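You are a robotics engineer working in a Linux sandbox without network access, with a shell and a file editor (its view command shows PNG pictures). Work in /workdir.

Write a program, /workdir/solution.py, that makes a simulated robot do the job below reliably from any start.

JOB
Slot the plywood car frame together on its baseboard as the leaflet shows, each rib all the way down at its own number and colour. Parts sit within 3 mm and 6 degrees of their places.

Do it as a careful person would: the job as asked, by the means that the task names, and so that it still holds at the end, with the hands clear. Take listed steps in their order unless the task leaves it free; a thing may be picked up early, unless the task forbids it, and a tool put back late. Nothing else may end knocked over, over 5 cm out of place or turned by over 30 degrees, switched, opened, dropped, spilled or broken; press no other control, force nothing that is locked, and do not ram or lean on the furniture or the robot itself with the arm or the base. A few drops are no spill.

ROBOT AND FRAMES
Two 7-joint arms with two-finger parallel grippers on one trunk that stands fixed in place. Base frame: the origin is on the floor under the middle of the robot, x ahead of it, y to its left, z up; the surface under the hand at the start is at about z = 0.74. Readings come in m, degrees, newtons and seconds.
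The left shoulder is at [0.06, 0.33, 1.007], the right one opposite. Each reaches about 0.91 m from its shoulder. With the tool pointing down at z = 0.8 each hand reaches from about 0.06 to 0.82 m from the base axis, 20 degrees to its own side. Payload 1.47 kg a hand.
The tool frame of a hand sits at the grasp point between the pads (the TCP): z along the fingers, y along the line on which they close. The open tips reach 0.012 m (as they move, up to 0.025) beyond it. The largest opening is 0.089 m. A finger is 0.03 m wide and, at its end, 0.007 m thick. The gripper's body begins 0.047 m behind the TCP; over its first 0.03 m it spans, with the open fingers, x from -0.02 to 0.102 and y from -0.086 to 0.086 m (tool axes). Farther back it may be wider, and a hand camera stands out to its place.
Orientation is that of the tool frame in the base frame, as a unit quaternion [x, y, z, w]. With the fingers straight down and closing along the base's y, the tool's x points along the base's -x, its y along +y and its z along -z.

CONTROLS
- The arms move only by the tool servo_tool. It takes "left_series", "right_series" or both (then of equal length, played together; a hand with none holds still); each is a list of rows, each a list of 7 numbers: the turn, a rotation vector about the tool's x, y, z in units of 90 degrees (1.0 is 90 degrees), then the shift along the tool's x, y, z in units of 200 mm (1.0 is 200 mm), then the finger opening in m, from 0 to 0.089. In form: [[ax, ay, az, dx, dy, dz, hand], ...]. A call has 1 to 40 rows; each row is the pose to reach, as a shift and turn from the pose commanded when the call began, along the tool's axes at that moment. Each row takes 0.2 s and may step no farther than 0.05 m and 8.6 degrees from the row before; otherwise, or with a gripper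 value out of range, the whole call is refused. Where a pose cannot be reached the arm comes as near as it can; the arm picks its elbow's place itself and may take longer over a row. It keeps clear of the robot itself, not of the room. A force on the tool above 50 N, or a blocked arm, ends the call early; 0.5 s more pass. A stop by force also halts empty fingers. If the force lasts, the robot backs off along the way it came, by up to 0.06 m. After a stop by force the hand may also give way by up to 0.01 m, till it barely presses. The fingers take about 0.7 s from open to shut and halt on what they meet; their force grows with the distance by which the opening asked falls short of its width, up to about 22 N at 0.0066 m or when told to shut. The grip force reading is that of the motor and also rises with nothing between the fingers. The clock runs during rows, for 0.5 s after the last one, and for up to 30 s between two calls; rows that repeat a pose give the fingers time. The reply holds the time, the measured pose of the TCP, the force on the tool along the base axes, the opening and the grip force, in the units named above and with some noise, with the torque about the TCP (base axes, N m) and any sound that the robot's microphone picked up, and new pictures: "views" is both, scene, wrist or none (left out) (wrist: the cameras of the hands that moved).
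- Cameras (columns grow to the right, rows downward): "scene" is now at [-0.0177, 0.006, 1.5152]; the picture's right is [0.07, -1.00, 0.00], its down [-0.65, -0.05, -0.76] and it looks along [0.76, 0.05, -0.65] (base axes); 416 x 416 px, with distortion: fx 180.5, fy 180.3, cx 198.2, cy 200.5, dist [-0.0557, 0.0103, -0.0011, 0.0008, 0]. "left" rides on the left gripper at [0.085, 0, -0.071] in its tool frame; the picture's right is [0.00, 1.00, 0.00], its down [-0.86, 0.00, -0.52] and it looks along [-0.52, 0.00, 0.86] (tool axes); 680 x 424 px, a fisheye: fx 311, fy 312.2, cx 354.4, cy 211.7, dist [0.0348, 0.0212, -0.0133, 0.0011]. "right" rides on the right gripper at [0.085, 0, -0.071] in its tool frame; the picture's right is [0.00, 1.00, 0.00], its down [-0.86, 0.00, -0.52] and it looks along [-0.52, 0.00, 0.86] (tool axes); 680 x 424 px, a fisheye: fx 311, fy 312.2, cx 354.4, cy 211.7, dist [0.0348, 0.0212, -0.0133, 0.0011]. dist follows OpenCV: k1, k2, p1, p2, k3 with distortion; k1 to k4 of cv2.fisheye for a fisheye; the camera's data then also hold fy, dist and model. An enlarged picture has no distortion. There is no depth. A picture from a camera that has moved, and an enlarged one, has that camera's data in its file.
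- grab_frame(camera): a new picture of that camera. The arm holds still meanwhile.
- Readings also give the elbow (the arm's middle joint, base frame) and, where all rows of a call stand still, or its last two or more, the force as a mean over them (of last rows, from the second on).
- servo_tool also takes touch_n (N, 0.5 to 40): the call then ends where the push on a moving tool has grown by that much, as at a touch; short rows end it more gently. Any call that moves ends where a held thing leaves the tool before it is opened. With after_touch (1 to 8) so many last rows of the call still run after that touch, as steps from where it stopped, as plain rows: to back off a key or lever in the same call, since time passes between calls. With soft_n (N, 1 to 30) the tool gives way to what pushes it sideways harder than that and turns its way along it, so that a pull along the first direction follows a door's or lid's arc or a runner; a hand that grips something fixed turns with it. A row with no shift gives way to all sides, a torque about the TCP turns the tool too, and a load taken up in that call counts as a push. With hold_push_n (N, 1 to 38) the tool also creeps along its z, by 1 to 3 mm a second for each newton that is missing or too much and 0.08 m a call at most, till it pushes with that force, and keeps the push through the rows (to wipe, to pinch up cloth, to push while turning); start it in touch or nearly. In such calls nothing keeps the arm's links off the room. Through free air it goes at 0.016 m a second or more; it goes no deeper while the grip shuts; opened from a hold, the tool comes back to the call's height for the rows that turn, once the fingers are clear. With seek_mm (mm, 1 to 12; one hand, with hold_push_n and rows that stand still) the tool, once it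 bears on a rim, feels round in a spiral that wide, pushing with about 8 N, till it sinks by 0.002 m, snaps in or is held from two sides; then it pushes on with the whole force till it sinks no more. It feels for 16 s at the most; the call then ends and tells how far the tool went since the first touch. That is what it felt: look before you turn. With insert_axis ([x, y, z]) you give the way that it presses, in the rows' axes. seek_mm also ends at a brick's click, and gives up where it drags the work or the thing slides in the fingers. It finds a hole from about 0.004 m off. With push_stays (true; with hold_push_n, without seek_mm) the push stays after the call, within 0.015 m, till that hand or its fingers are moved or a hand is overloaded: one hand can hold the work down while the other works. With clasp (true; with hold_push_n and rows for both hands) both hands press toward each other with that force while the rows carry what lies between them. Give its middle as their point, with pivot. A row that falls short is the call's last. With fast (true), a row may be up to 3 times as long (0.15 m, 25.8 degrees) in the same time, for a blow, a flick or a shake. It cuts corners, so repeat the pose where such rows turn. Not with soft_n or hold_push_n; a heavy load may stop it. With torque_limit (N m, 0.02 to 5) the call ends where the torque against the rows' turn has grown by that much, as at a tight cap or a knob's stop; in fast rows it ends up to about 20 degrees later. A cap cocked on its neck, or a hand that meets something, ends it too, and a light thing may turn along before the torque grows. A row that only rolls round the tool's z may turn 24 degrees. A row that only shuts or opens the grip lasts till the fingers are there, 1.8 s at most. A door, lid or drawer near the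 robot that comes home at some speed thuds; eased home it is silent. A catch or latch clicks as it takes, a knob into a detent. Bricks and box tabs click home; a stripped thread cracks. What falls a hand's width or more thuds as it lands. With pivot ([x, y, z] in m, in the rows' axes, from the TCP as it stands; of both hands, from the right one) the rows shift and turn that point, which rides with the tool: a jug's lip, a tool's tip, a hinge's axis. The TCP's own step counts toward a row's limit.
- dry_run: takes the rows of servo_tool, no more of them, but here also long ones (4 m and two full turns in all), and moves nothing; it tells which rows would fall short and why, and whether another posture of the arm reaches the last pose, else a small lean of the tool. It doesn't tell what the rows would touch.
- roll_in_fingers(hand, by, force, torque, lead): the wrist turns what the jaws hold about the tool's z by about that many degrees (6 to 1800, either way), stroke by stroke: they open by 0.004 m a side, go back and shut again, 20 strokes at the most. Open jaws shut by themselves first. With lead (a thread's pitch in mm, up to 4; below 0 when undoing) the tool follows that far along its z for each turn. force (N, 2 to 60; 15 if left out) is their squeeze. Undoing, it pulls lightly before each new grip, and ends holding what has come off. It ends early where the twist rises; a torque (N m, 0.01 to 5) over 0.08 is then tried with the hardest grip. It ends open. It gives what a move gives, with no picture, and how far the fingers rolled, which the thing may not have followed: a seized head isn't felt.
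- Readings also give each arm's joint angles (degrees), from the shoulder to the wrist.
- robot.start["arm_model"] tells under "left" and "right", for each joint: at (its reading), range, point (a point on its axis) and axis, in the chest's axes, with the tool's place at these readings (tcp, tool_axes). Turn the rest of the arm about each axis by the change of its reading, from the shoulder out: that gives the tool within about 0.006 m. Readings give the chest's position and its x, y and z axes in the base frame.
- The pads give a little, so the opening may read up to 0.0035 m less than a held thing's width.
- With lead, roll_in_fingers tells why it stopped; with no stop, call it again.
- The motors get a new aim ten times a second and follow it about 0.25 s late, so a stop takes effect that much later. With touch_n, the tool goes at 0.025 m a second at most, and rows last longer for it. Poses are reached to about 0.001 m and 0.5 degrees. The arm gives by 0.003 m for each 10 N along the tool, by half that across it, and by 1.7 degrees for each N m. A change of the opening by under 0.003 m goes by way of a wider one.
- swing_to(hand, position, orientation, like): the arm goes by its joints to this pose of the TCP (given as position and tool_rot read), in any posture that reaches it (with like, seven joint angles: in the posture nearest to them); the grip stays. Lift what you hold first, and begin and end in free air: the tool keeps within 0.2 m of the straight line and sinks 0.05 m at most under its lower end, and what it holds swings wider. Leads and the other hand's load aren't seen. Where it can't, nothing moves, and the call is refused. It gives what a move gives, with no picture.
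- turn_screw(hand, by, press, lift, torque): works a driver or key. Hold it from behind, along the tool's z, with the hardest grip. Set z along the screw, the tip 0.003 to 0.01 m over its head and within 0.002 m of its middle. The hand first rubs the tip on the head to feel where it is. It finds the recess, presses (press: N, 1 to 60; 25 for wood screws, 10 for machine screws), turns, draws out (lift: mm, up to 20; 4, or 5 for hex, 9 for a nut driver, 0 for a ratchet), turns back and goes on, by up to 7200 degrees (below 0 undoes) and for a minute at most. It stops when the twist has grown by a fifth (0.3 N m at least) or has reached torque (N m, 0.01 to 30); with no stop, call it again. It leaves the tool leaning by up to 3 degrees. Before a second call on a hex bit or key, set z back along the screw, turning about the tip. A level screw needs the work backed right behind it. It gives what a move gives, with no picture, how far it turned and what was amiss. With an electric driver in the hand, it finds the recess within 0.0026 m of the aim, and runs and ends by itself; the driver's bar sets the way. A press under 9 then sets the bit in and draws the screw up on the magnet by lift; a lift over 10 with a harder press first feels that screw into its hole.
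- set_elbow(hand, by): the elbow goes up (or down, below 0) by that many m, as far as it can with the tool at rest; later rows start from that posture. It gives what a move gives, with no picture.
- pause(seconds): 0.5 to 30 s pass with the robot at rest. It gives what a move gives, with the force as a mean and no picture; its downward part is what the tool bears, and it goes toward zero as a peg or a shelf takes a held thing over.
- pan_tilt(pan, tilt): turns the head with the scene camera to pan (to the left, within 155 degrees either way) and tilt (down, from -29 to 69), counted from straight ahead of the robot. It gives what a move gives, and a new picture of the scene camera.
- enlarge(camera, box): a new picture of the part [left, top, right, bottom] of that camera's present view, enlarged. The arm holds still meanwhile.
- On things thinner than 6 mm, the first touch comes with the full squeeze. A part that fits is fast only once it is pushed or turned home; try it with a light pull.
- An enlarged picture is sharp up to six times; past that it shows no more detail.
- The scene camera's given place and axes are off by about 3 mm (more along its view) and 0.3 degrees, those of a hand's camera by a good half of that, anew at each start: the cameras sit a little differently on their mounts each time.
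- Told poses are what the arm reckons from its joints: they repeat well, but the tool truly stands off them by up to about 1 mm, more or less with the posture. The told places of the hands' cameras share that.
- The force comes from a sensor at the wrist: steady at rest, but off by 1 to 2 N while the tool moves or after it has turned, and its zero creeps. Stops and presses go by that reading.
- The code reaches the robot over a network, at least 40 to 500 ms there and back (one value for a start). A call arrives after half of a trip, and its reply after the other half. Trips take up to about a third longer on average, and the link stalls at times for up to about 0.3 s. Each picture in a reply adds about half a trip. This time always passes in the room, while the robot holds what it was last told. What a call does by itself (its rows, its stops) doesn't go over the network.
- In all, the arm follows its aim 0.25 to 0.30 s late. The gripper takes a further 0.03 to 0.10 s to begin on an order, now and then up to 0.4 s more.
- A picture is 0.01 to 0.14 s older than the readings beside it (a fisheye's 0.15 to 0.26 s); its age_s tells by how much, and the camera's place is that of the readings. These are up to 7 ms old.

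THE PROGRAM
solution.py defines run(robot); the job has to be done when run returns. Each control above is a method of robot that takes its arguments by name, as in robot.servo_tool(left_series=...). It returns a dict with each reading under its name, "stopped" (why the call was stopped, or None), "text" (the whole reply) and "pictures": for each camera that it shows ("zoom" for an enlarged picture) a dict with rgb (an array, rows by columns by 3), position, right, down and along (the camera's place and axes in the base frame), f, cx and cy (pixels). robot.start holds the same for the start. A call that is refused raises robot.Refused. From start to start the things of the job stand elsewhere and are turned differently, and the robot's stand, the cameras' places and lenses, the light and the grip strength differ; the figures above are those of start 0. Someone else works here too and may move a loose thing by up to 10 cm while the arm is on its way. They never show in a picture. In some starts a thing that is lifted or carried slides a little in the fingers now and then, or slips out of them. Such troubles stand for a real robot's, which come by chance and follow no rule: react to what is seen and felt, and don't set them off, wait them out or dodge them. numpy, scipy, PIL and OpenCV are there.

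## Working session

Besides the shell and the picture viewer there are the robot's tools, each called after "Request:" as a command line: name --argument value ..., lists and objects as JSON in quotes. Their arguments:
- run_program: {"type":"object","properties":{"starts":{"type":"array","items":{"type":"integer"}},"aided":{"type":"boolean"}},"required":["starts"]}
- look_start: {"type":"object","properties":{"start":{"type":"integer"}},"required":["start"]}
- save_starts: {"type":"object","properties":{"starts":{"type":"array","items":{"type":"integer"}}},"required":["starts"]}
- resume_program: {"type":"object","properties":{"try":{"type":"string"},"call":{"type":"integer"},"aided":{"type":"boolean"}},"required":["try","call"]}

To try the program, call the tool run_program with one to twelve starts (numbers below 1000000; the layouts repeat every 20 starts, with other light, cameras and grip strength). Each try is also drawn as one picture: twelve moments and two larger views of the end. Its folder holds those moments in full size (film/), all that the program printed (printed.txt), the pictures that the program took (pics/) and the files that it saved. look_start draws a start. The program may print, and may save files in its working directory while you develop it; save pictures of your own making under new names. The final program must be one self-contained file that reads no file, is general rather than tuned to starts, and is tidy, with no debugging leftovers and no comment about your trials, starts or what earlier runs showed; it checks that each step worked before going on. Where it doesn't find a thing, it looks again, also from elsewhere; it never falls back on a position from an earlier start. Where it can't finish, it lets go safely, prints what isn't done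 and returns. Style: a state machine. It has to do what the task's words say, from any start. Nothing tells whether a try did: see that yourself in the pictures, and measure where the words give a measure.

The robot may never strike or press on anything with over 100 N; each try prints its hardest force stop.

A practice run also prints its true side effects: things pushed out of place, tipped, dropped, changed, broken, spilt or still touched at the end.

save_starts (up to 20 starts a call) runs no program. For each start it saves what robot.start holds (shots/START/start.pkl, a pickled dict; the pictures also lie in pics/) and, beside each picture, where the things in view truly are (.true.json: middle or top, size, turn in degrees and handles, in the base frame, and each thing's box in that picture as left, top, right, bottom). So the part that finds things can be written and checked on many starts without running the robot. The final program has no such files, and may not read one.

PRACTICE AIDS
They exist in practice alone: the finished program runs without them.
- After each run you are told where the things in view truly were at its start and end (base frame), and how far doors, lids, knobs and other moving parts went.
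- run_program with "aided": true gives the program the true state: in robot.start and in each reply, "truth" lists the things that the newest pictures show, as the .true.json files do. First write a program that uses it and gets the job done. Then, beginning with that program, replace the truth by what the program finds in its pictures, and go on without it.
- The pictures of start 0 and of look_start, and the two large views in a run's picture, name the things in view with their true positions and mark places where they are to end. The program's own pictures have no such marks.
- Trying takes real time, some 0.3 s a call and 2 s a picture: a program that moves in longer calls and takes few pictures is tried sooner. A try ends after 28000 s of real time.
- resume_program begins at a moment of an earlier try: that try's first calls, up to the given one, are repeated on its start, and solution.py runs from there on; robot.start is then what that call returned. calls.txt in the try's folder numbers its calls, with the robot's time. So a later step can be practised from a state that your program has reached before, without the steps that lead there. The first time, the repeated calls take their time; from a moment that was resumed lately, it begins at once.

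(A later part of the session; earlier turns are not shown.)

```bash
cd /workdir && cat src/job.py | head -480
```

```text
# ---------------------------------------------------------------- the job

class Job:
    """The state machine. Each state is a method that returns the next state."""

    def __init__(self, robot):
        self.robot = robot
        self.arms = [Arm(robot, "left"), Arm(robot, "right")]
        self.head = robot.start["pictures"]["scene"]
        self.head_camera = Camera(self.head)
        self.board = Body(baseboard())
        self.holders = []
        self.todo, self.done = kit_parts(), []
        self.grip = self.relay = self.taken_from = None
        self.holding = False
        self.failed = []  # tool poses at which the part in work could not be taken
        self.found_in = []  # the views in which it was last found
        self.tries = 0  # for the part in work
        self.misses = 0  # at seating it

    def run(self):
        state = self.survey
        while state is not None:
            try:
                state = state()
            except (Trouble, self.robot.Refused) as trouble:
                print(f"Trouble: {trouble}.")
                state = self.recover
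            except Stuck as reason:
                self.give_up(reason)
                state = None

    # ------------------------------------------------------------ states

    def survey(self):
        """Finds the baseboard, checks the cameras' mounts against it, and finds the parts."""
        pictures = self.robot.start["pictures"]
        views = [View(pictures[arm.side], arm.camera) for arm in self.arms] + [View(self.head, self.head_camera)]
        if (self.tries or not self.find_board(views)) and not self.find_board(self.look_everywhere()):
            raise Stuck("the baseboard was not found")
        for arm in self.arms:
            arm.kinematics.middle = self.board.pose[1, 3]
            self.park(arm)
        views = []
        for arm in self.arms:
            views += self.calibrate(arm)
        likely = []
        for part in self.todo:  # rough poses of all come first, since the parts hide one another
            poses = standing_poses(part.shape, MAT_TOP, views)
            likely.append(guesses(part, poses, views, self.bodies, (6, 2, 0), (0, 0, 2)))
            part.pose = next(iter(likely[-1]), None)
        for part, poses in zip(self.todo, likely):
            if not find(part, poses, views, self.bodies, (2, 1, 0.5), (0.1, 0.1, 0.6)):
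                part.pose = None
        first, second = self.todo[:2]
        if first.pose is not None and second.pose is not None and first.pose[1, 3] < second.pose[1, 3]:
            first.pose, second.pose = second.pose, first.pose
        view = self.look_from_head(0.45)
        fit([view], self.bodies, [Loose(view.camera, (3, 3, 4), 0.3)], self.bodies, (10, 8, 6, 4, 3, 2))
        self.head_camera = view.camera
        self.holders = [Body(block(*HOLDER_MM), part.pose @ pose(ALONG * x))
                        for part in self.todo if part.pose is not None for x in part.holders]
        return self.locate

    def locate(self):
        """Measures the next part from beside it and from over it."""
        part = self.part
        self.count_try()
        if part.pose is None:
            return self.search
        arm = self.plan_grasp()
        if arm is None:
            return self.shove
        over = self.over(part.pose @ self.grip.entry)
        views, self.found_in = self.found_in, []
        for place in (self.beside(over), over):
            arm.travel(place, self.grip.opening)
            views.append(self.look(arm))
        expected, sunk = part.pose, MAT_TOP - part.lowest(part.pose)
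        if abs(sunk) < 4 * MM and part.pose[2, 2] > 0.99:
            part.pose = raised(part.pose, sunk)
            share = settle(part, views, self.bodies, (3, 3, 0.1), (3, 0.4, 1.5))
            part.home = part.pose
        else:
            share = fit(views, [part], [Loose(part, 4, 4, part.shape.middle)], self.bodies, FAR)[0]
        if share < GOOD_FIT or wrong_colour(part, views, self.bodies):
            part.pose = expected
            return self.search
        return self.verify if part.is_seated(self.board) else self.grasp

    def search(self):
        """Looks for a part that was moved or has fallen: first where it last was, then everywhere."""
        part = self.part
        for look in ([self.look_round] if part.pose is not None else []) + [self.look_everywhere]:
            self.found_in = look()
            if self.find_part(part, self.found_in):
                self.measure_neighbours(self.found_in)
                return self.locate
        raise Stuck(f"the {part.name} was not found")

    def shove(self):
        """Pushes a part that no hand can get at into the open."""
        shove = Planner(self).shove()
        if shove is None:
            raise Stuck(f"no hand can get at the {self.part.name}")
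        arm, start, end = shove
        self.failed.append(start)
        self.take_turn(arm).travel(at_height(start, LOOK_HEIGHT), 0.0)
        if not arm.feel([(start, FEEL_STRIDE)], LIGHT_TOUCH):
            arm.feel([(end, FEEL_STRIDE)], LIGHT_TOUCH)
            arm.move(between(arm.aim, start, 0.1), stride=LIFT_STRIDE)
        arm.move(at_height(arm.aim, LOOK_HEIGHT), stride=LIFT_STRIDE)
        return self.search

    def grasp(self):
        part, arm = self.part, self.arm
        if self.plan_grasp() is not arm:
            return self.locate
        self.failed.append(part.pose @ self.grip.entry)
        arm.travel(self.over(self.failed[-1]), self.grip.opening)
        self.take(arm, self.grip)
        self.holding, self.taken_from = True, arm.aim
        if self.relay is None:
            self.failed.pop()
        return self.straighten if part.is_seated(self.board) else self.lift

    def lift(self):
        """Draws the part out and lifts it straight up."""
        out = backed_off(self.arm.aim, 14 * MM)
        self.arm.move(out, raised(self.part.over_all(out, self.grip), -LIFT_SLACK), self.carrying(out),
                      stride=LIFT_STRIDE)
        self.check_held()
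        return self.carry

    def carry(self):
        if self.relay is not None:
            self.convey(self.relay.meeting @ self.grip.tool)
            return self.hand_over
        self.convey(self.carrying(self.seated_tool()))
        return self.align

    def hand_over(self):
        """Passes the part to the other hand, which takes it by its crown."""
        part, giver = self.part, self.arm
        meeting, taker, grip, turn = self.relay
        self.check_held()
        try:
            taker.move(taker.within_reach(at_height(taker.aim, MID_AIR_HEIGHT)), opening=OPEN_TO_TAKE_OVER)
            taker.swing(backed_off(meeting @ turn @ grip.tool, 0.1))
            self.measure_held([self.look(giver), self.look(taker)], ((3, 3, 3), (3, 3, 3)), ((6, 6, 6), (9, 9, 9)))
            part.pose = part.pose @ turn
            self.take(taker, grip)
            self.arm, self.grip, self.relay = taker, grip, None
        finally:
            self.idle.grip(OPEN_WIDE if self.idle is giver else OPEN_TO_TAKE_OVER)
            self.idle.move(backed_off(self.idle.aim, 0.1), stride=LIFT_STRIDE)
            self.park(self.idle)
        return self.carry

    def align(self):
        """Measures the held part against the frame and brings it over its slots."""
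        part, arm = self.part, self.arm
        for _ in range(4):
            self.check_held()
            views = [self.look(arm), self.look_from_head()]
            if not self.measure_frame(views):
                return self.follow_board
            self.measure_held(views, ((1.2, 0.6, 4), (0.1, 0.8, 0.1)), ((6, 0.6, 8), (0.1, 6, 0.1)))
            hover = raised(self.seated_tool(), part.entry + HOVER)
            distance, angle = gap(arm.pose, hover)
            arm.move(at_height(hover, max(hover[2, 3], arm.aim[2, 3])), hover, stride=LIFT_STRIDE)
            if distance < 6 * MM and angle < 1.5:
                return self.insert
        raise Trouble(f"the {part.name} did not come to rest over its slots")

    def follow_board(self):
        """Finds the baseboard anew, with the part held high."""
        arm = self.arm
        self.count_try()
        views = [self.look_from_head(0.45)]
        high = self.carrying(arm.aim)
        for place in (high, self.beside(high)):
            arm.move(place, stride=CARRY_STRIDE)
            views.append(self.look(arm))
        if not self.find_board(views) and not self.find_board(views + [self.look(self.idle)]):
            raise Stuck("the baseboard was not found again")
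        self.park(self.idle)
        return self.carry

    def insert(self):
        """Pushes the part down till it bears on something; if that is too early, draws it out again."""
        part, arm = self.part, self.arm
        home, hover = self.seated_tool(), arm.aim
        arm.feel([(raised(home, -6 * MM), PUSH_STRIDE)], PUSHES[self.misses][0])
        self.check_held()
        if arm.pose[2, 3] - home[2, 3] < 0.55 * part.catch:
            return self.release
        arm.move(hover, stride=LIFT_STRIDE)
        raise Trouble(f"the {part.name} did not go into its slots")

    def straighten(self):
        """Shifts the seated rib along itself, which draws the side profiles upright."""
        arm = self.arm
        for _ in range(5):
            if not self.measure_frame([self.look(arm)]) or abs(self.profile_offset()[0]) < MOST_LEAN / 3:
                break
            arm.feel([(moved(arm.aim, -0.5 * self.profile_offset()[0] * self.board.pose[:3, 0]), PUSH_STRIDE)],
                     LIGHT_TOUCH)
        return self.release

    def release(self):
        self.let_go()
        self.part.pose = self.board.pose @ self.part.seat
        return self.verify

    def verify(self):
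        """Looks whether the part is all the way down in its place, and the frame upright."""
        part, arm = self.part, self.arm
        arm.travel(self.beside(at_height(arm.aim, max(arm.aim[2, 3], LOOK_HEIGHT))))
        views = [self.look(arm), self.look_from_head()]
        if not self.measure_frame(views) or settle(part, views, self.bodies, (2, 2, 3), (2, 1.5, 1)) < GOOD_FIT:
            self.count_try()
            return self.search
        if not part.is_seated(self.board):
            self.misses = min(self.misses + 1, len(PUSHES) - 1)
            return self.locate
        if isinstance(part, Rib) and abs(self.profile_offset()[0]) > MOST_LEAN and self.tries < MOST_TRIES / 2:
            self.count_try()
            return self.grasp
        print(f"The {part.name} is in its place.")
        self.done.append(Seated(self.todo.pop(0), self.board))
        self.tries, self.misses, self.failed = 0, 0, []
        return self.locate if self.todo else self.finish

    def recover(self):
        """After a step that failed: goes on with a part that is still held, or looks for it."""
        self.count_try()
        arm = self.arm
        if not self.holders or not self.todo:
            return self.survey if self.todo else self.finish
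        arm.grip(arm.opening)
        if self.holding and arm.width > PLY / 2:
            self.misses = (self.misses + 1) % len(PUSHES)
            return self.carry if self.misses else self.put_back
        if self.holding:
            self.part.pose = at_height(arm.pose @ inv(self.grip.tool), MAT_TOP)
        self.let_go()
        return self.search

    def put_back(self):
        """Returns the held part to where it came from, so that it can be taken anew."""
        down = self.part.home @ self.grip.tool if self.relay is None else self.taken_from
        self.convey(self.carrying(down))
        self.arm.feel([(raised(self.part.over_all(down, self.grip), -LIFT_SLACK), FEEL_STRIDE), (down, FEEL_STRIDE)],
                      LIGHT_TOUCH)
        self.let_go()
        self.part.pose = down @ inv(self.grip.tool)
        return self.search

    def finish(self):
        for arm in self.arms:
            self.park(arm)
        print("The frame is complete.")

    def give_up(self, reason):
        """Puts a held part back where it came from, takes the hands away and tells what is left."""
        try:
            if self.holding:
                self.put_back()
            for arm in self.arms if self.board.pose is not None else ():
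                self.park(arm)
        except (Trouble, self.robot.Refused) as trouble:
            print(f"Trouble: {trouble}.")
        left = ", ".join(part.name for part in self.todo) or "nothing"
        print(f"Not finished, because {reason}. Not in place: {left}.")

    # ------------------------------------------------------------ bookkeeping

    @property
    def part(self):
        return self.todo[0]

    @property
    def idle(self):
        return self.arms[self.arm is self.arms[0]]

    @property
    def bodies(self):
        return [body for body in [self.board] + self.done + self.todo if body.pose is not None]

    @property
    def profiles(self):
        return [body for body in self.done if isinstance(body.part, Profile)]

    @property
    def mid_air(self):
        x, y = self.board.pose[:2, 3]
        return np.array([max(x - 0.1, 0.42), y, MID_AIR_HEIGHT])

    @property
    def clear_area(self):
        """The corners of the area in which the wrist may be."""
        return self.board.pose[:2, 3] - (0.4, 0.58), self.board.pose[:2, 3] + (0.19, 0.58)

    def levelled_board(self):
        return level(*self.board.pose[:2, 3], BOARD_TOP, yaw_of(self.board.pose))

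    def profile_offset(self):
        return np.mean([profile.offset() for profile in self.profiles], axis=0)

    def count_try(self):
        self.tries += 1
        if self.tries > MOST_TRIES:
            raise Stuck("too many tries have failed")

    def check_held(self):
        if self.arm.width < PLY / 2:
            raise Trouble(f"the {self.part.name} has slipped out of the fingers")

    # ------------------------------------------------------------ looking

    def look(self, arm):
        """A picture from that hand, once it has come to rest."""
        arm.read(self.robot.pause(seconds=0.5))
        picture = self.robot.grab_frame(camera=arm.side)["pictures"][arm.side]
        return View(picture, arm.camera, arm.hand() + self.arms[arm is self.arms[0]].bodies())

    def look_from_head(self, reach=0.27):
        """An enlarged picture from the head that shows that much all round the baseboard's middle."""
        whole, middle = View(self.head, self.head_camera), self.board.pose[:3, 3] + UP * 0.04
        half = reach * self.head["f"] / np.linalg.norm(middle - whole.pose[:3, 3])
        u, v = np.clip(whole.project(middle[None])[0], half, np.array(whole.rgb.shape[1::-1]) - half)
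        box = [int(side) for side in (u - half, v - half, u + half, v + half)]
        picture = self.robot.enlarge(camera="scene", box=box)["pictures"]["zoom"]
        return View(picture, copy.copy(self.head_camera), self.arms[0].bodies() + self.arms[1].bodies())

    def look_from(self, arm, x, y, yaw_deg):
        """A picture from over that place. The yaw is that of the left hand, and mirrored for the right."""
        arm.travel(arm.within_reach(pointing_down((x, y, SWING_HEIGHT), yaw_deg * arm.outward)))
        return self.look(arm)

    def look_round(self):
        """Pictures from round the place where the part last was."""
        x, y = self.part.pose[:2, 3]
        arm = self.take_turn(self.arms_by_side(y)[0])
        return [self.look_from(arm, x + dx, y + dy * arm.outward, yaw)
                for dx, dy, yaw in ((-0.02, 0.07, 0), (-0.02, -0.07, 0), (0.03, 0.0, -90), (-0.02, 0.02, -135))]

    def look_everywhere(self):
        """Pictures of the whole table, from each hand in turn."""
        x, y = (0.5, 0.0) if self.board.pose is None else self.board.pose[:2, 3]
        views = []
        for arm in self.arms:
            self.take_turn(arm)
            views += [self.look_from(arm, x + dx, y + dy * arm.outward, yaw)
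                      for dx, dy, yaw in ((0.1, 0.36, -135), (0.05, 0.05, -135), (-0.05, 0.08, 0), (-0.05, 0.32, 0))]
        return views

    def calibrate(self, arm):
        """Fits a hand camera's mount and white to the baseboard, seen from three sides. Returns the views."""
        x, y = self.board.pose[:2, 3]
        views = [self.look_from(arm, x + dx, y + dy * arm.outward, yaw) for dx, dy, yaw in
                 ((0.08, 0.33, -135), (0.05, 0.06, -135), (0.0, 0.1, 0), (0.02, 0.24, 30))]
        self.park(arm)
        self.board.pose = self.levelled_board()
        loose = [Loose(self.board, (10, 10, 0.5), (0.05, 0.05, 2)), Loose(arm.camera, (1.8, 1.8, 2.8), 0.2)]
        if fit(views, [self.board], loose, [self.board], FAR)[0] < GOOD_FIT:
            raise Trouble("the baseboard is not where it was")
        points = apply(self.board.pose, [(x, station, 0.0) for x in (-0.055, 0.0, 0.06) for station in STATIONS])
        arm.camera.white = np.median(np.vstack([view.sample(view.project(points)[None])[0][view.sees(points, [])]
                                                for view in views]), axis=0)
        return views

    def find_board(self, views):
        poses = standing_poses(self.board.shape, BOARD_TOP, views)
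        poses = guesses(self.board, poses, views, self.done, (5, 5, 0), (0, 0, 2))
        return find(self.board, poses, views, self.done, (3, 3, 0.5), (0.1, 0.1, 1.1))

    def find_part(self, part, views):
        """Looks for the part in any pose."""
        views = [view.without([body for body in self.bodies[1:] if body is not part]) for view in views]
        poses = [guesses(part, poses, views, self.bodies, (25 * part.shape.high[0] / 0.3, 4, 4), (6, 6, 6), 3)
                 for poses in (standing_poses(part.shape, MAT_TOP, views), *fallen_poses(part.shape, views))]
        poses = np.vstack(poses)
        poses = unlike(part.shape, np.vstack([poses, poses @ HALF_TURN]) if isinstance(part, Profile) else poses, 40)
        found = find(part, poses, views, self.bodies, (3, 2.5, 2.5), (3, 3, 3), FAR)
        if found:
            fit(views, [part], [Loose(part, 6, 6, part.shape.middle)], self.bodies, FAR)
        return found

    def measure_neighbours(self, views):
        """Corrects the parts that wait near the part in work, which it may have tipped or knocked over."""
        for other in self.todo[1:]:
            if other.pose is not None and other.distance(self.part.skin).min() < 0.06:
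                poses = [other.pose @ pose(turn=ALONG * math.radians(tip)) for tip in (0, 4, -4, 8, -8)]
                if not find(other, poses, views, self.bodies, (1, 0.7, 0.3), (1, 0.3, 0.5)):
                    self.find_part(other, views)

    def measure_frame(self, views):
        """Corrects the baseboard and the profiles from a hand's view, and with them the place of the head's."""
        if self.holding:
            self.part.pose = self.arm.pose @ inv(self.grip.tool)
        expected = self.board.pose = self.levelled_board()
        if settle(self.board, views[:1], self.bodies, (2.5, 2.5, 0.4), (0.03, 0.03, 0.7)) < GOOD_FIT:
            self.board.pose = expected
            return False
        for profile in self.profiles:
            profile.on_board = profile.part.seat
            settle(profile, views[:1], self.bodies, (0.8, 0.2, 0.4), (1.5, 0.03, 0.05), about_foot=True)
        for view in views[1:]:
            fit([view], [self.board] + self.done, [Loose(view.camera, 2, 0.15)], self.bodies)
        return True

    def measure_held(self, views, *spreads):
        """Corrects the grip from pictures of the held part, allowing it one spread after the other."""
        part, arm = self.part, self.arm
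        self.check_held()
        part.pose = arm.pose @ inv(self.grip.tool)
        if not any(settle(part, views, self.bodies, *spread) > GOOD_FIT for spread in spreads):
            raise Trouble(f"the {part.name} is not in the fingers as expected")
        self.grip.tool = inv(part.pose) @ arm.pose

    # ------------------------------------------------------------ moving

    def arms_by_side(self, y):
        return self.arms if y > self.board.pose[1, 3] else self.arms[::-1]

    def take_turn(self, arm):
        """Gives the work to that arm, with the other out of its way."""
        if arm is not self.arm:
            self.park(self.arm)
            self.arm = arm
        return arm

    def rest(self, arm):
        """Where the hand waits, out of the other's way."""
        x, y = (0.5, 0.0) if self.board.pose is None else self.board.pose[:2, 3]
        return arm.within_reach(pointing_down((max(x - 0.02, 0.5), y + 0.35 * arm.outward, SWING_HEIGHT), 0))

    def park(self, arm):
        arm.travel(self.rest(arm))

    def over(self, tool):
        """The pose over everything from which the hand comes down to that tool pose."""
        back = backed_off(tool, 0.06)
        return self.arm.within_reach(at_height(back, max(back[2, 3], LOOK_HEIGHT)))

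    def beside(self, tool):
        """A pose from which the camera sees the face of a part that lies under that tool pose."""
        way = unit(tool[:3, 1] * (1.0, 1.0, 0.0))
        return self.arm.within_reach(moved(tool, way * math.copysign(0.07, way @ (self.arm.shoulder - tool[:3, 3]))))

    def carrying(self, tool):
        return self.arm.within_reach(self.part.over_all(tool, self.grip))

    def seated_tool(self):
        """The tool's pose with the held part in its place. A rib follows the slots in the profiles."""
        shift = np.zeros(3)
        if isinstance(self.part, Rib):
            shift[1] = self.profile_offset()[1]
        shift[0] = PUSHES[self.misses][1]
        return self.board.pose @ pose(shift) @ self.part.seat @ self.grip.tool

    def convey(self, target):
        """Takes the held part over everything to that tool pose; a wide turn is made in mid-air."""
        arm = self.arm
        up = max(arm.aim, self.carrying(arm.aim), key=lambda tool: tool[2, 3])
        if gap(up, target)[1] > 40:
            arm.move(up, arm.within_reach(at_height(up, MID_AIR_HEIGHT)), stride=CARRY_STRIDE)
            for tool in (up, target):
                arm.swing(placed(tool, self.mid_air))
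            up = arm.aim
        arm.move(up, target, stride=CARRY_STRIDE)

    def take(self, arm, grip):
        """Comes down on the part and closes the fingers on it."""
        part = self.part
        tool = part.pose @ grip.entry
        touched = arm.feel([(backed_off(tool, 0.04), FEEL_STRIDE), (tool, FEEL_STRIDE)], LIGHT_TOUCH)
```

```bash
cd /workdir && sed -n 476,520p src/job.py; cat src/parts.py src/grips.py
```

```text
    def take(self, arm, grip):
        """Comes down on the part and closes the fingers on it."""
        part = self.part
        tool = part.pose @ grip.entry
        touched = arm.feel([(backed_off(tool, 0.04), FEEL_STRIDE), (tool, FEEL_STRIDE)], LIGHT_TOUCH)
        if touched and gap(arm.pose, tool)[0] > max(3 * MM, grip.depth - 15 * MM):
            raise Trouble(f"the hand met something on its way to the {part.name}")
        arm.grip(0.0)
        widest = 2 * MM + 1.1 * grip.width if grip.entry is grip.tool else grip.opening - 3 * MM
        if not 0.9 * grip.width - 2 * MM < arm.width < widest:
            raise Trouble(f"the fingers did not close on the {part.name}")
        off = inv(tool) @ arm.pose  # the pads draw the part into their middle, but don't shift it along them
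        grip.tool = grip.tool @ pose(off[:3, 3] * (1.0, 0.0, 1.0), turn_of(off) * ACROSS)

    def let_go(self):
        arm = self.arm
        arm.grip(max(arm.opening, OPEN_TO_RELEASE, self.grip.opening if self.grip else 0.0))
        self.holding = False
        if arm.aim[2, 3] < LOOK_HEIGHT:
            back = backed_off(arm.aim, 0.04)
            arm.move(back, at_height(back, max(back[2, 3], LOOK_HEIGHT)), stride=CARRY_STRIDE)

    def plan_grasp(self):
        """Chooses the arm and the grip for the part as it stands or lies. Returns the arm, or None."""
        part, plan = self.part, Planner(self).plan()
        if plan is None:
            return None
        arm, part.pose, self.grip, self.relay = plan
        return self.take_turn(arm)


def run(robot):
    Job(robot).run()
# ---------------------------------------------------------------- parts

class Part(Body):
    """A piece of the frame.

    seat is its pose on the baseboard. Coming down, it meets its slots at the height entry over that, and it can
    catch on an edge down to the height catch. turns are the turns that leave it looking the same, and holders
    the places along it where it stands between blocks.
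    """

    def __init__(self, name, shape, seat, entry):
        super().__init__(shape)
        self.name, self.seat, self.entry = name, seat, entry
        self.home = None  # where it last stood on the mat

    def ways_round(self, board):
        """The poses that put the part where it is, the one nearest to its seat's bearing first."""
        seat = board.pose @ self.seat
        return sorted((self.pose @ turn for turn in self.turns), key=lambda place: gap(place, seat)[1])

    def is_seated(self, board):
        distance, angle = gap(self.ways_round(board)[0], board.pose @ self.seat)
        return distance < 2.2 * MM and angle < 5.0

    def lowest(self, place):
        return apply(place, self.shape.skin)[:, 2].min()

    def over_all(self, tool, grip):
        """The tool pose, raised or lowered so that the hand and the part in that grip pass over everything."""
        return raised(tool, CARRY_HEIGHT - min(self.lowest(tool @ inv(grip.tool)), tool[2, 3] - 30 * MM))


class Profile(Part):
    catch, turns, holders = GROOVE_DEPTH, (np.eye(4),), (-110 * MM, 110 * MM)

    def __init__(self, name, groove):
        super().__init__(f"{name} side profile", plywood(profile_outline(), 5 * MM),
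                         level(groove, 0.0, -GROOVE_DEPTH, -math.pi / 2), GROOVE_DEPTH)


class Rib(Part):
    catch, turns, holders = 16.5 * MM, (np.eye(4), HALF_TURN), (0.0,)

    def __init__(self, colour, station):
        mouth = max(z for x, z in profile_outline() if abs(x + station) < PLY)
        super().__init__(f"{colour} rib", plywood(rib_outline(colour), 3 * MM, colour), level(0.0, station, 0.0),
                         mouth - GROOVE_DEPTH)


class Seated(Body):
    """A part that is in its place, and so moves with the baseboard."""

    def __init__(self, part, board):
        self.part, self.board = part, board
        super().__init__(part.shape, board.pose @ part.seat)

    @property
    def pose(self):
        return self.board.pose @ self.on_board

    @pose.setter
    def pose(self, place):
        self.on_board = inv(self.board.pose) @ place

    def offset(self):
        """How far its middle is from where it belongs, along the baseboard's axes."""
        return apply(self.on_board, self.shape.middle) - apply(self.part.seat, self.shape.middle)


def kit_parts():
    """The parts in the leaflet's order."""
    return [Profile("first", -GROOVE_X), Profile("second", GROOVE_X), *map(Rib, COLOURS, STATIONS)]
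# ---------------------------------------------------------------- choosing a grip

class Grip:
    """A way to hold a part.

    tool is the tool's pose in the part's frame, width the part's width between the pads and depth how far the
    fingers reach over it. entry is the tool's pose when the fingers begin to close from the opening.
    """

    def __init__(self, tool, width, depth):
        self.tool = self.entry = tool
        self.width, self.depth = width, depth
        self.opening = min(8 * MM + 1.16 * width, OPEN_WIDE)

    def scooping(self, angle):
        """This grip, entered with the tool tipped about the part's edge, so that one finger gets under that edge."""
        if not angle:
            return self
        grip, side = copy.copy(self), np.sign(angle)
        edge = pose((0.0, side * PLY / 2, fingertip(PLY) - self.depth))
        grip.opening = (PLY + self.depth * abs(math.sin(angle))) / math.cos(angle) + 8 * MM
        grip.entry = (self.tool @ edge @ pose(turn=-angle * ALONG) @ inv(edge)
                      @ pose(ACROSS * side * (PLY / 2 + SCOOP_GAP - grip.opening / 2)))
        return grip


def face_grips(shape, bearing_deg, offset, yaw_deg, lean_deg=0.0):
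    """Grips on the faces, the deepest first, from that side of the shape (0 is its crown) and off its middle."""
    frame = pose(shape.middle, ACROSS * math.radians(bearing_deg))
    skin = apply(inv(frame), shape.skin)
    top = skin[np.abs(skin[:, 0] - offset) < (13 * MM if bearing_deg else 8 * MM), 2]
    if not len(top):
        return []
    return [Grip(frame @ pointing_down((offset, 0.0, top.max() + fingertip(PLY) - depth), yaw_deg, lean_deg), PLY, depth)
            for depth in np.arange(29.5, 5.0, -1.0) * MM]


def pinches(shape):
    """The places where the pads can clamp a shape by its rim, the surest first: (middle, way across, width)."""
    facets = [(spread(a, b, MM), normal) for a, b, _, normal in shape.sides()]
    points = np.vstack([points for points, _ in facets])
    normals = np.vstack([np.tile(normal, (len(points), 1)) for points, normal in facets])
    found = []
    for angle, shift in product(np.radians(np.arange(-90, 90, 5)), np.arange(-0.12, 0.12, 4 * MM)):
        way, side = pose(turn=ACROSS * angle)[:3, :3].T[[2, 0]]
        under = np.abs((points - shape.middle) @ side - shift) < 16 * MM
        heights = (points[under] - shape.middle) @ way
        if not under.any() or not 40 * MM < np.ptp(heights) < OPEN_WIDE - 8 * MM:
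            continue
        high, low = heights > heights.max() - 0.4 * MM, heights < heights.min() + 0.4 * MM
        lines = unit(points[under][high, None] - points[under][low])
        square = np.minimum((lines * normals[under][high, None]).sum(2), -(lines * normals[under][low]).sum(2))
        slant = math.degrees(math.acos(min(square.max(), 1.0)))
        if slant < STEEPEST_PINCH:
            middle = shape.middle + side * shift + way * (heights.max() + heights.min()) / 2
            found.append((slant + 200 * abs(shift) + 500 * np.ptp(heights), middle, way, np.ptp(heights)))
    return [pinch[1:] for pinch in sorted(found, key=lambda pinch: pinch[0])]


def rim_grips(shape, up):
    """Grips across the rim of a shape that lies on a face. Each is a list, the deepest first."""
    down = -ACROSS * np.sign(up[1])
    for (middle, way, width), sense in product(pinches(shape), (1, -1)):
        tool = pose(middle)
        tool[:3, :3] = np.column_stack([np.cross(sense * way, down), sense * way, down])
        yield [Grip(tool @ pose(UP * (depth - PLY / 2 - fingertip(width))), width, depth)
               for depth in np.arange(14, 4, -1) * MM]


# How a part goes from one hand to the other: its pose in mid-air, the arm that takes it, that arm's grip,
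# and the turn from the part's frame to the frame in which that grip is given.
Relay = namedtuple("Relay", "meeting taker grip turn")

# How a part is taken: by which arm, from which pose, in which grip, and the relay if it has to change hands.
Plan = namedtuple("Plan", "arm place grip relay")


class Planner:
    """Finds out how a part can get from where it is to its seat."""

    def __init__(self, job):
        self.part, self.board, self.mid_air, self.failed = job.part, job.board, job.mid_air, job.failed
        self.arms, self.clear_area = job.arms_by_side(self.part.pose[1, 3]), job.clear_area
        self.obstacles = [body for body in job.bodies if body is not self.part] + job.holders
        self.resting = [arm.bodies_at(job.rest(arm), arm.opening) for arm in self.arms]
        self.seat = self.board.pose @ self.part.seat

    def plan(self):
        """The surest way to take the part, or None."""
        for scoop, depth in SURE_TO_DOUBTFUL:
            plan = (self.direct(scoop, depth) if scoop is not None else None) or self.relayed(self.takes(
                self.part.pose, scoop, depth))
            if plan:
                return plan
        return None

    def direct(self, scoop, depth):
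        """A plan in which one hand takes the part by its crown and seats it, or None."""
        for place, arm in product(self.part.ways_round(self.board), self.arms):
            for grip in self.crown_grips(arm, range(-30, 51, 5), depth, place, scoop):
                return Plan(arm, place, grip, None)
        return None

    def relayed(self, grips):
        """A plan in which one hand takes the part in one of the grips and passes it on, or None."""
        place = self.part.pose
        for given in grips:
            hand = hand_at(given.tool, given.opening)
            for giver, taker in (self.arms, self.arms[::-1]):
                if not self.reaches(giver, place @ given.entry, given, 0.0):
                    continue
                for taken, turn in product(self.takeovers[taker], self.part.turns):
                    if apart(hand, hand_at(turn @ taken.tool, OPEN_TO_TAKE_OVER), 6 * MM):
                        meeting = self.meeting(giver, given.tool, taker, turn @ taken.tool)
                        if meeting is not None:
                            return Plan(giver, place, given, Relay(meeting, taker, taken, turn))
        return None

    def shove(self):
        """How closed fingers can push the part into the open: (arm, the tool's first pose, its last), or None."""
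        part, choices = self.part, []
        for quarter in range(4):
            way = level(0.0, 0.0, 0.0, yaw_of(part.pose) + quarter * math.pi / 2)[:3, 0]
            for distance in np.arange(10, 81, 10) * MM:
                after = moved(part.pose, way * distance)
                x, y = np.abs(apply(after, part.shape.middle) - self.board.pose[:3, 3] - ALONG * 0.05)[:2]
                if not apart([Body(part.shape, raised(after, 2 * MM))], self.obstacles, -MM):
                    break
                if distance > 25 * MM and x < 0.1 and y < 0.42:
                    free = any(any(self.takes(after, scoop, depth + 3 * MM)) for scoop, depth in SURE_TO_DOUBTFUL[:4:3])
                    choices.append((distance if free else 1.0 - distance, distance, way))
        for _, distance, way in sorted(choices, key=lambda choice: choice[0]):
            for start, arm in product(self.pushers(way, distance), self.arms):
                end = moved(start, way * (distance + SHOVE_RUN_UP))
                if self.gets_to(arm, start, end, at_height(start, LOOK_HEIGHT), at_height(end, LOOK_HEIGHT)):
                    return arm, start, end
        return None

    def pushers(self, way, distance):
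        """The tool poses from which closed fingers have room to push the part that way; the lowest first."""
        part = self.part
        frame = level(*apply(part.pose, part.shape.middle)[:2], 0.0, math.atan2(way[1], way[0]))
        skin = apply(inv(frame), part.skin)
        tips = max(part.lowest(part.pose), MAT_TOP) + np.arange(1, 45, 3.6) * MM
        for tip, lean, side, yaw in product(tips, np.radians([0, 30]), sorted(np.arange(-24, 25, 2) * MM, key=abs),
                                            (90, -90, 0, 180)):
            along, across = np.array((7, 15) if yaw % 180 else (15, 7)) * MM  # half the fingertips' size
            ahead = skin[(np.abs(skin[:, 1] - side) < across - 3 * MM) & (skin[:, 2] > tip + 3 * MM), 0]
            if len(ahead) > 8:
                start = (frame @ pose((ahead.min() - along - SHOVE_RUN_UP, side, tip + along * math.sin(lean)),
                                      -lean * ACROSS) @ pointing_down(UP * fingertip(0.0), yaw))
                if (not self.tried_in_vain(start) and apart(hand_at(start, 0.0), [part], 2 * MM)
                        and all(self.has_room(moved(start, way * run), 0.0, MM)
                                for run in np.linspace(distance + SHOVE_RUN_UP, 0.0, 5))):
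                    yield start

    @cached_property
    def takeovers(self):
        return {arm: list(self.crown_grips(arm, range(-20, 41, 10), 9 * MM)) for arm in self.arms}

    def crown_grips(self, arm, leans, depth, place=None, scoop=0):
        """The grips on the crown in which the arm can seat the part, and take it from the place if one is given.

        The most central and upright come first.
        """
        yaw = 0 if self.seat[:3, 0] @ (self.seat[:3, 3] - arm.shoulder) > 0 else 180
        choices = product(np.array([0, 12, -12, 24, -24, 32, -32]) * MM, leans, SPARE_REACH)
        grips = {}
        for offset, lean, spare in sorted(choices, key=lambda c: abs(c[1]) + (2 * abs(c[0]) - 0.8 * c[2]) / MM):
            if (offset, lean) not in grips:
                grips[offset, lean] = self.deepest(
                    face_grips(self.part.shape, 0, offset, yaw, lean), depth, place, scoop, seated=True)
            grip = grips[offset, lean]
            if (grip is not None and self.reaches(arm, self.seat @ grip.tool, grip, spare)
                    and (place is None or self.reaches(arm, place @ grip.entry, grip, spare))):
                grips[offset, lean] = None
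                yield grip

    def takes(self, place, scoop, depth):
        """The grips that have room with the part at that place: on its faces, or with no scoop given, on its rim."""
        shape, up = self.part.shape, place[2, :3]
        if scoop is None:
            choices = rim_grips(shape, up) if abs(up[1]) > 0.7 else ()
        else:
            sides = product(range(-165, 181, 15), np.array([0, 15, -15, 30, -30, 45, -45, 55, -55]) * MM, (0, 180))
            choices = sorted(filter(None, (face_grips(shape, *side) for side in sides)), key=lambda grips: (
                200 * np.linalg.norm(grips[0].tool[:3, 3] - shape.middle) + 10 * up @ grips[0].tool[:3, 2]))
        return filter(None, (self.deepest(grips, depth, place, scoop or 0) for grips in choices))

    def deepest(self, grips, depth, place, scoop, seated=False):
        """The first of the grips that has room at the place and in the seat, if the one of that depth has."""
        def usable(grip):
            return ((place is None or self.can_enter(place, grip))
                    and (not seated or self.has_room(self.seat @ grip.tool, Grip(grip.tool, PLY, 0).opening + 2 * MM)))

        grips = [grip for grip in grips if depth <= grip.depth and (not scoop or grip.depth < DEEPEST_SCOOP)]
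        if grips and scoop:
            angle = math.copysign(math.radians(scoop), -(place @ grips[0].tool)[2, 1])
            grips = [grip.scooping(angle) for grip in grips]
        return next(filter(usable, grips)) if grips and usable(grips[-1]) else None

    def can_enter(self, place, grip):
        """Whether the hand has room to come to the part at that place and to close, in a way not tried in vain."""
        tool = place @ grip.entry
        floor = MAT_TOP if grip.width == PLY else max(TABLE_TOP, min(MAT_TOP, self.part.lowest(place))) - 0.6 * MM
        if tool[2, 2] > -math.cos(math.radians(MOST_TILT)) or self.tried_in_vain(tool):
            return False
        hand = hand_at(tool, grip.opening)
        closed = hand_at(tool, grip.width) if grip.entry is grip.tool else []
        return (min(body.skin[:, 2].min() for body in hand + closed) > floor
                and apart(hand, [Body(self.part.shape, place)], 1.2 * MM)
                and all(self.has_room(backed_off(tool, back * MM), grip.opening) for back in (0, 20, 45)))

    def tried_in_vain(self, tool):
        return sum(np.less(gap(tool, tried), (20 * MM, 20)).all() for tried in self.failed) > 1

    def has_room(self, tool, opening, margin=2 * MM):
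        wrist = tool[:2, 3] - 0.25 * tool[:2, 2]
        return (np.all((self.clear_area[0] < wrist) & (wrist < self.clear_area[1]))
                and apart(hand_at(tool, opening), self.obstacles, margin))

    def reaches(self, arm, tool, grip, spare):
        return self.gets_to(arm, tool, arm.farther(self.part.over_all(tool, grip), spare), backed_off(tool, 0.05))

    def gets_to(self, arm, *tools):
        """Whether the arm reaches the tool poses, clear of the other arm at rest."""
        other = self.resting[arm is self.arms[0]]
        return all(bodies and apart(bodies, other, 25 * MM) for bodies in (arm.bodies_at(tool, PLY) for tool in tools))

    def meeting(self, giver, given, taker, taken):
        """A pose of the part in mid-air that both tools reach, each from its own side, or None."""
        across = unit(taken[:3, 2] - given[:3, 2]) * giver.outward
        up = -taken[:3, 2] - given[:3, 2] + 0.01 * given[:3, 0]
        along = unit(np.cross(across, up))
        square = np.eye(4)
        square[:3, :3] = along, across, np.cross(along, across)
        square = square @ pose(-(given[:3, 3] + taken[:3, 3]) / 2)
        for yaw, pitch in product(np.radians([0, 25, -25, 50, -50]), np.radians([0, -25, 25])):
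            place = pose(self.mid_air, UP * yaw) @ pose(turn=ACROSS * pitch) @ square
            ours, theirs = ([arm.bodies_at(backed_off(place @ tool, back), OPEN_TO_TAKE_OVER) for back in (0.0, 0.1)]
                            for arm, tool in ((giver, given), (taker, taken)))
            if all(ours + theirs) and all(apart(ours[a], theirs[b], 5 * MM) for a, b in ((0, 0), (0, 1), (1, 0))):
                return place
        return None
```

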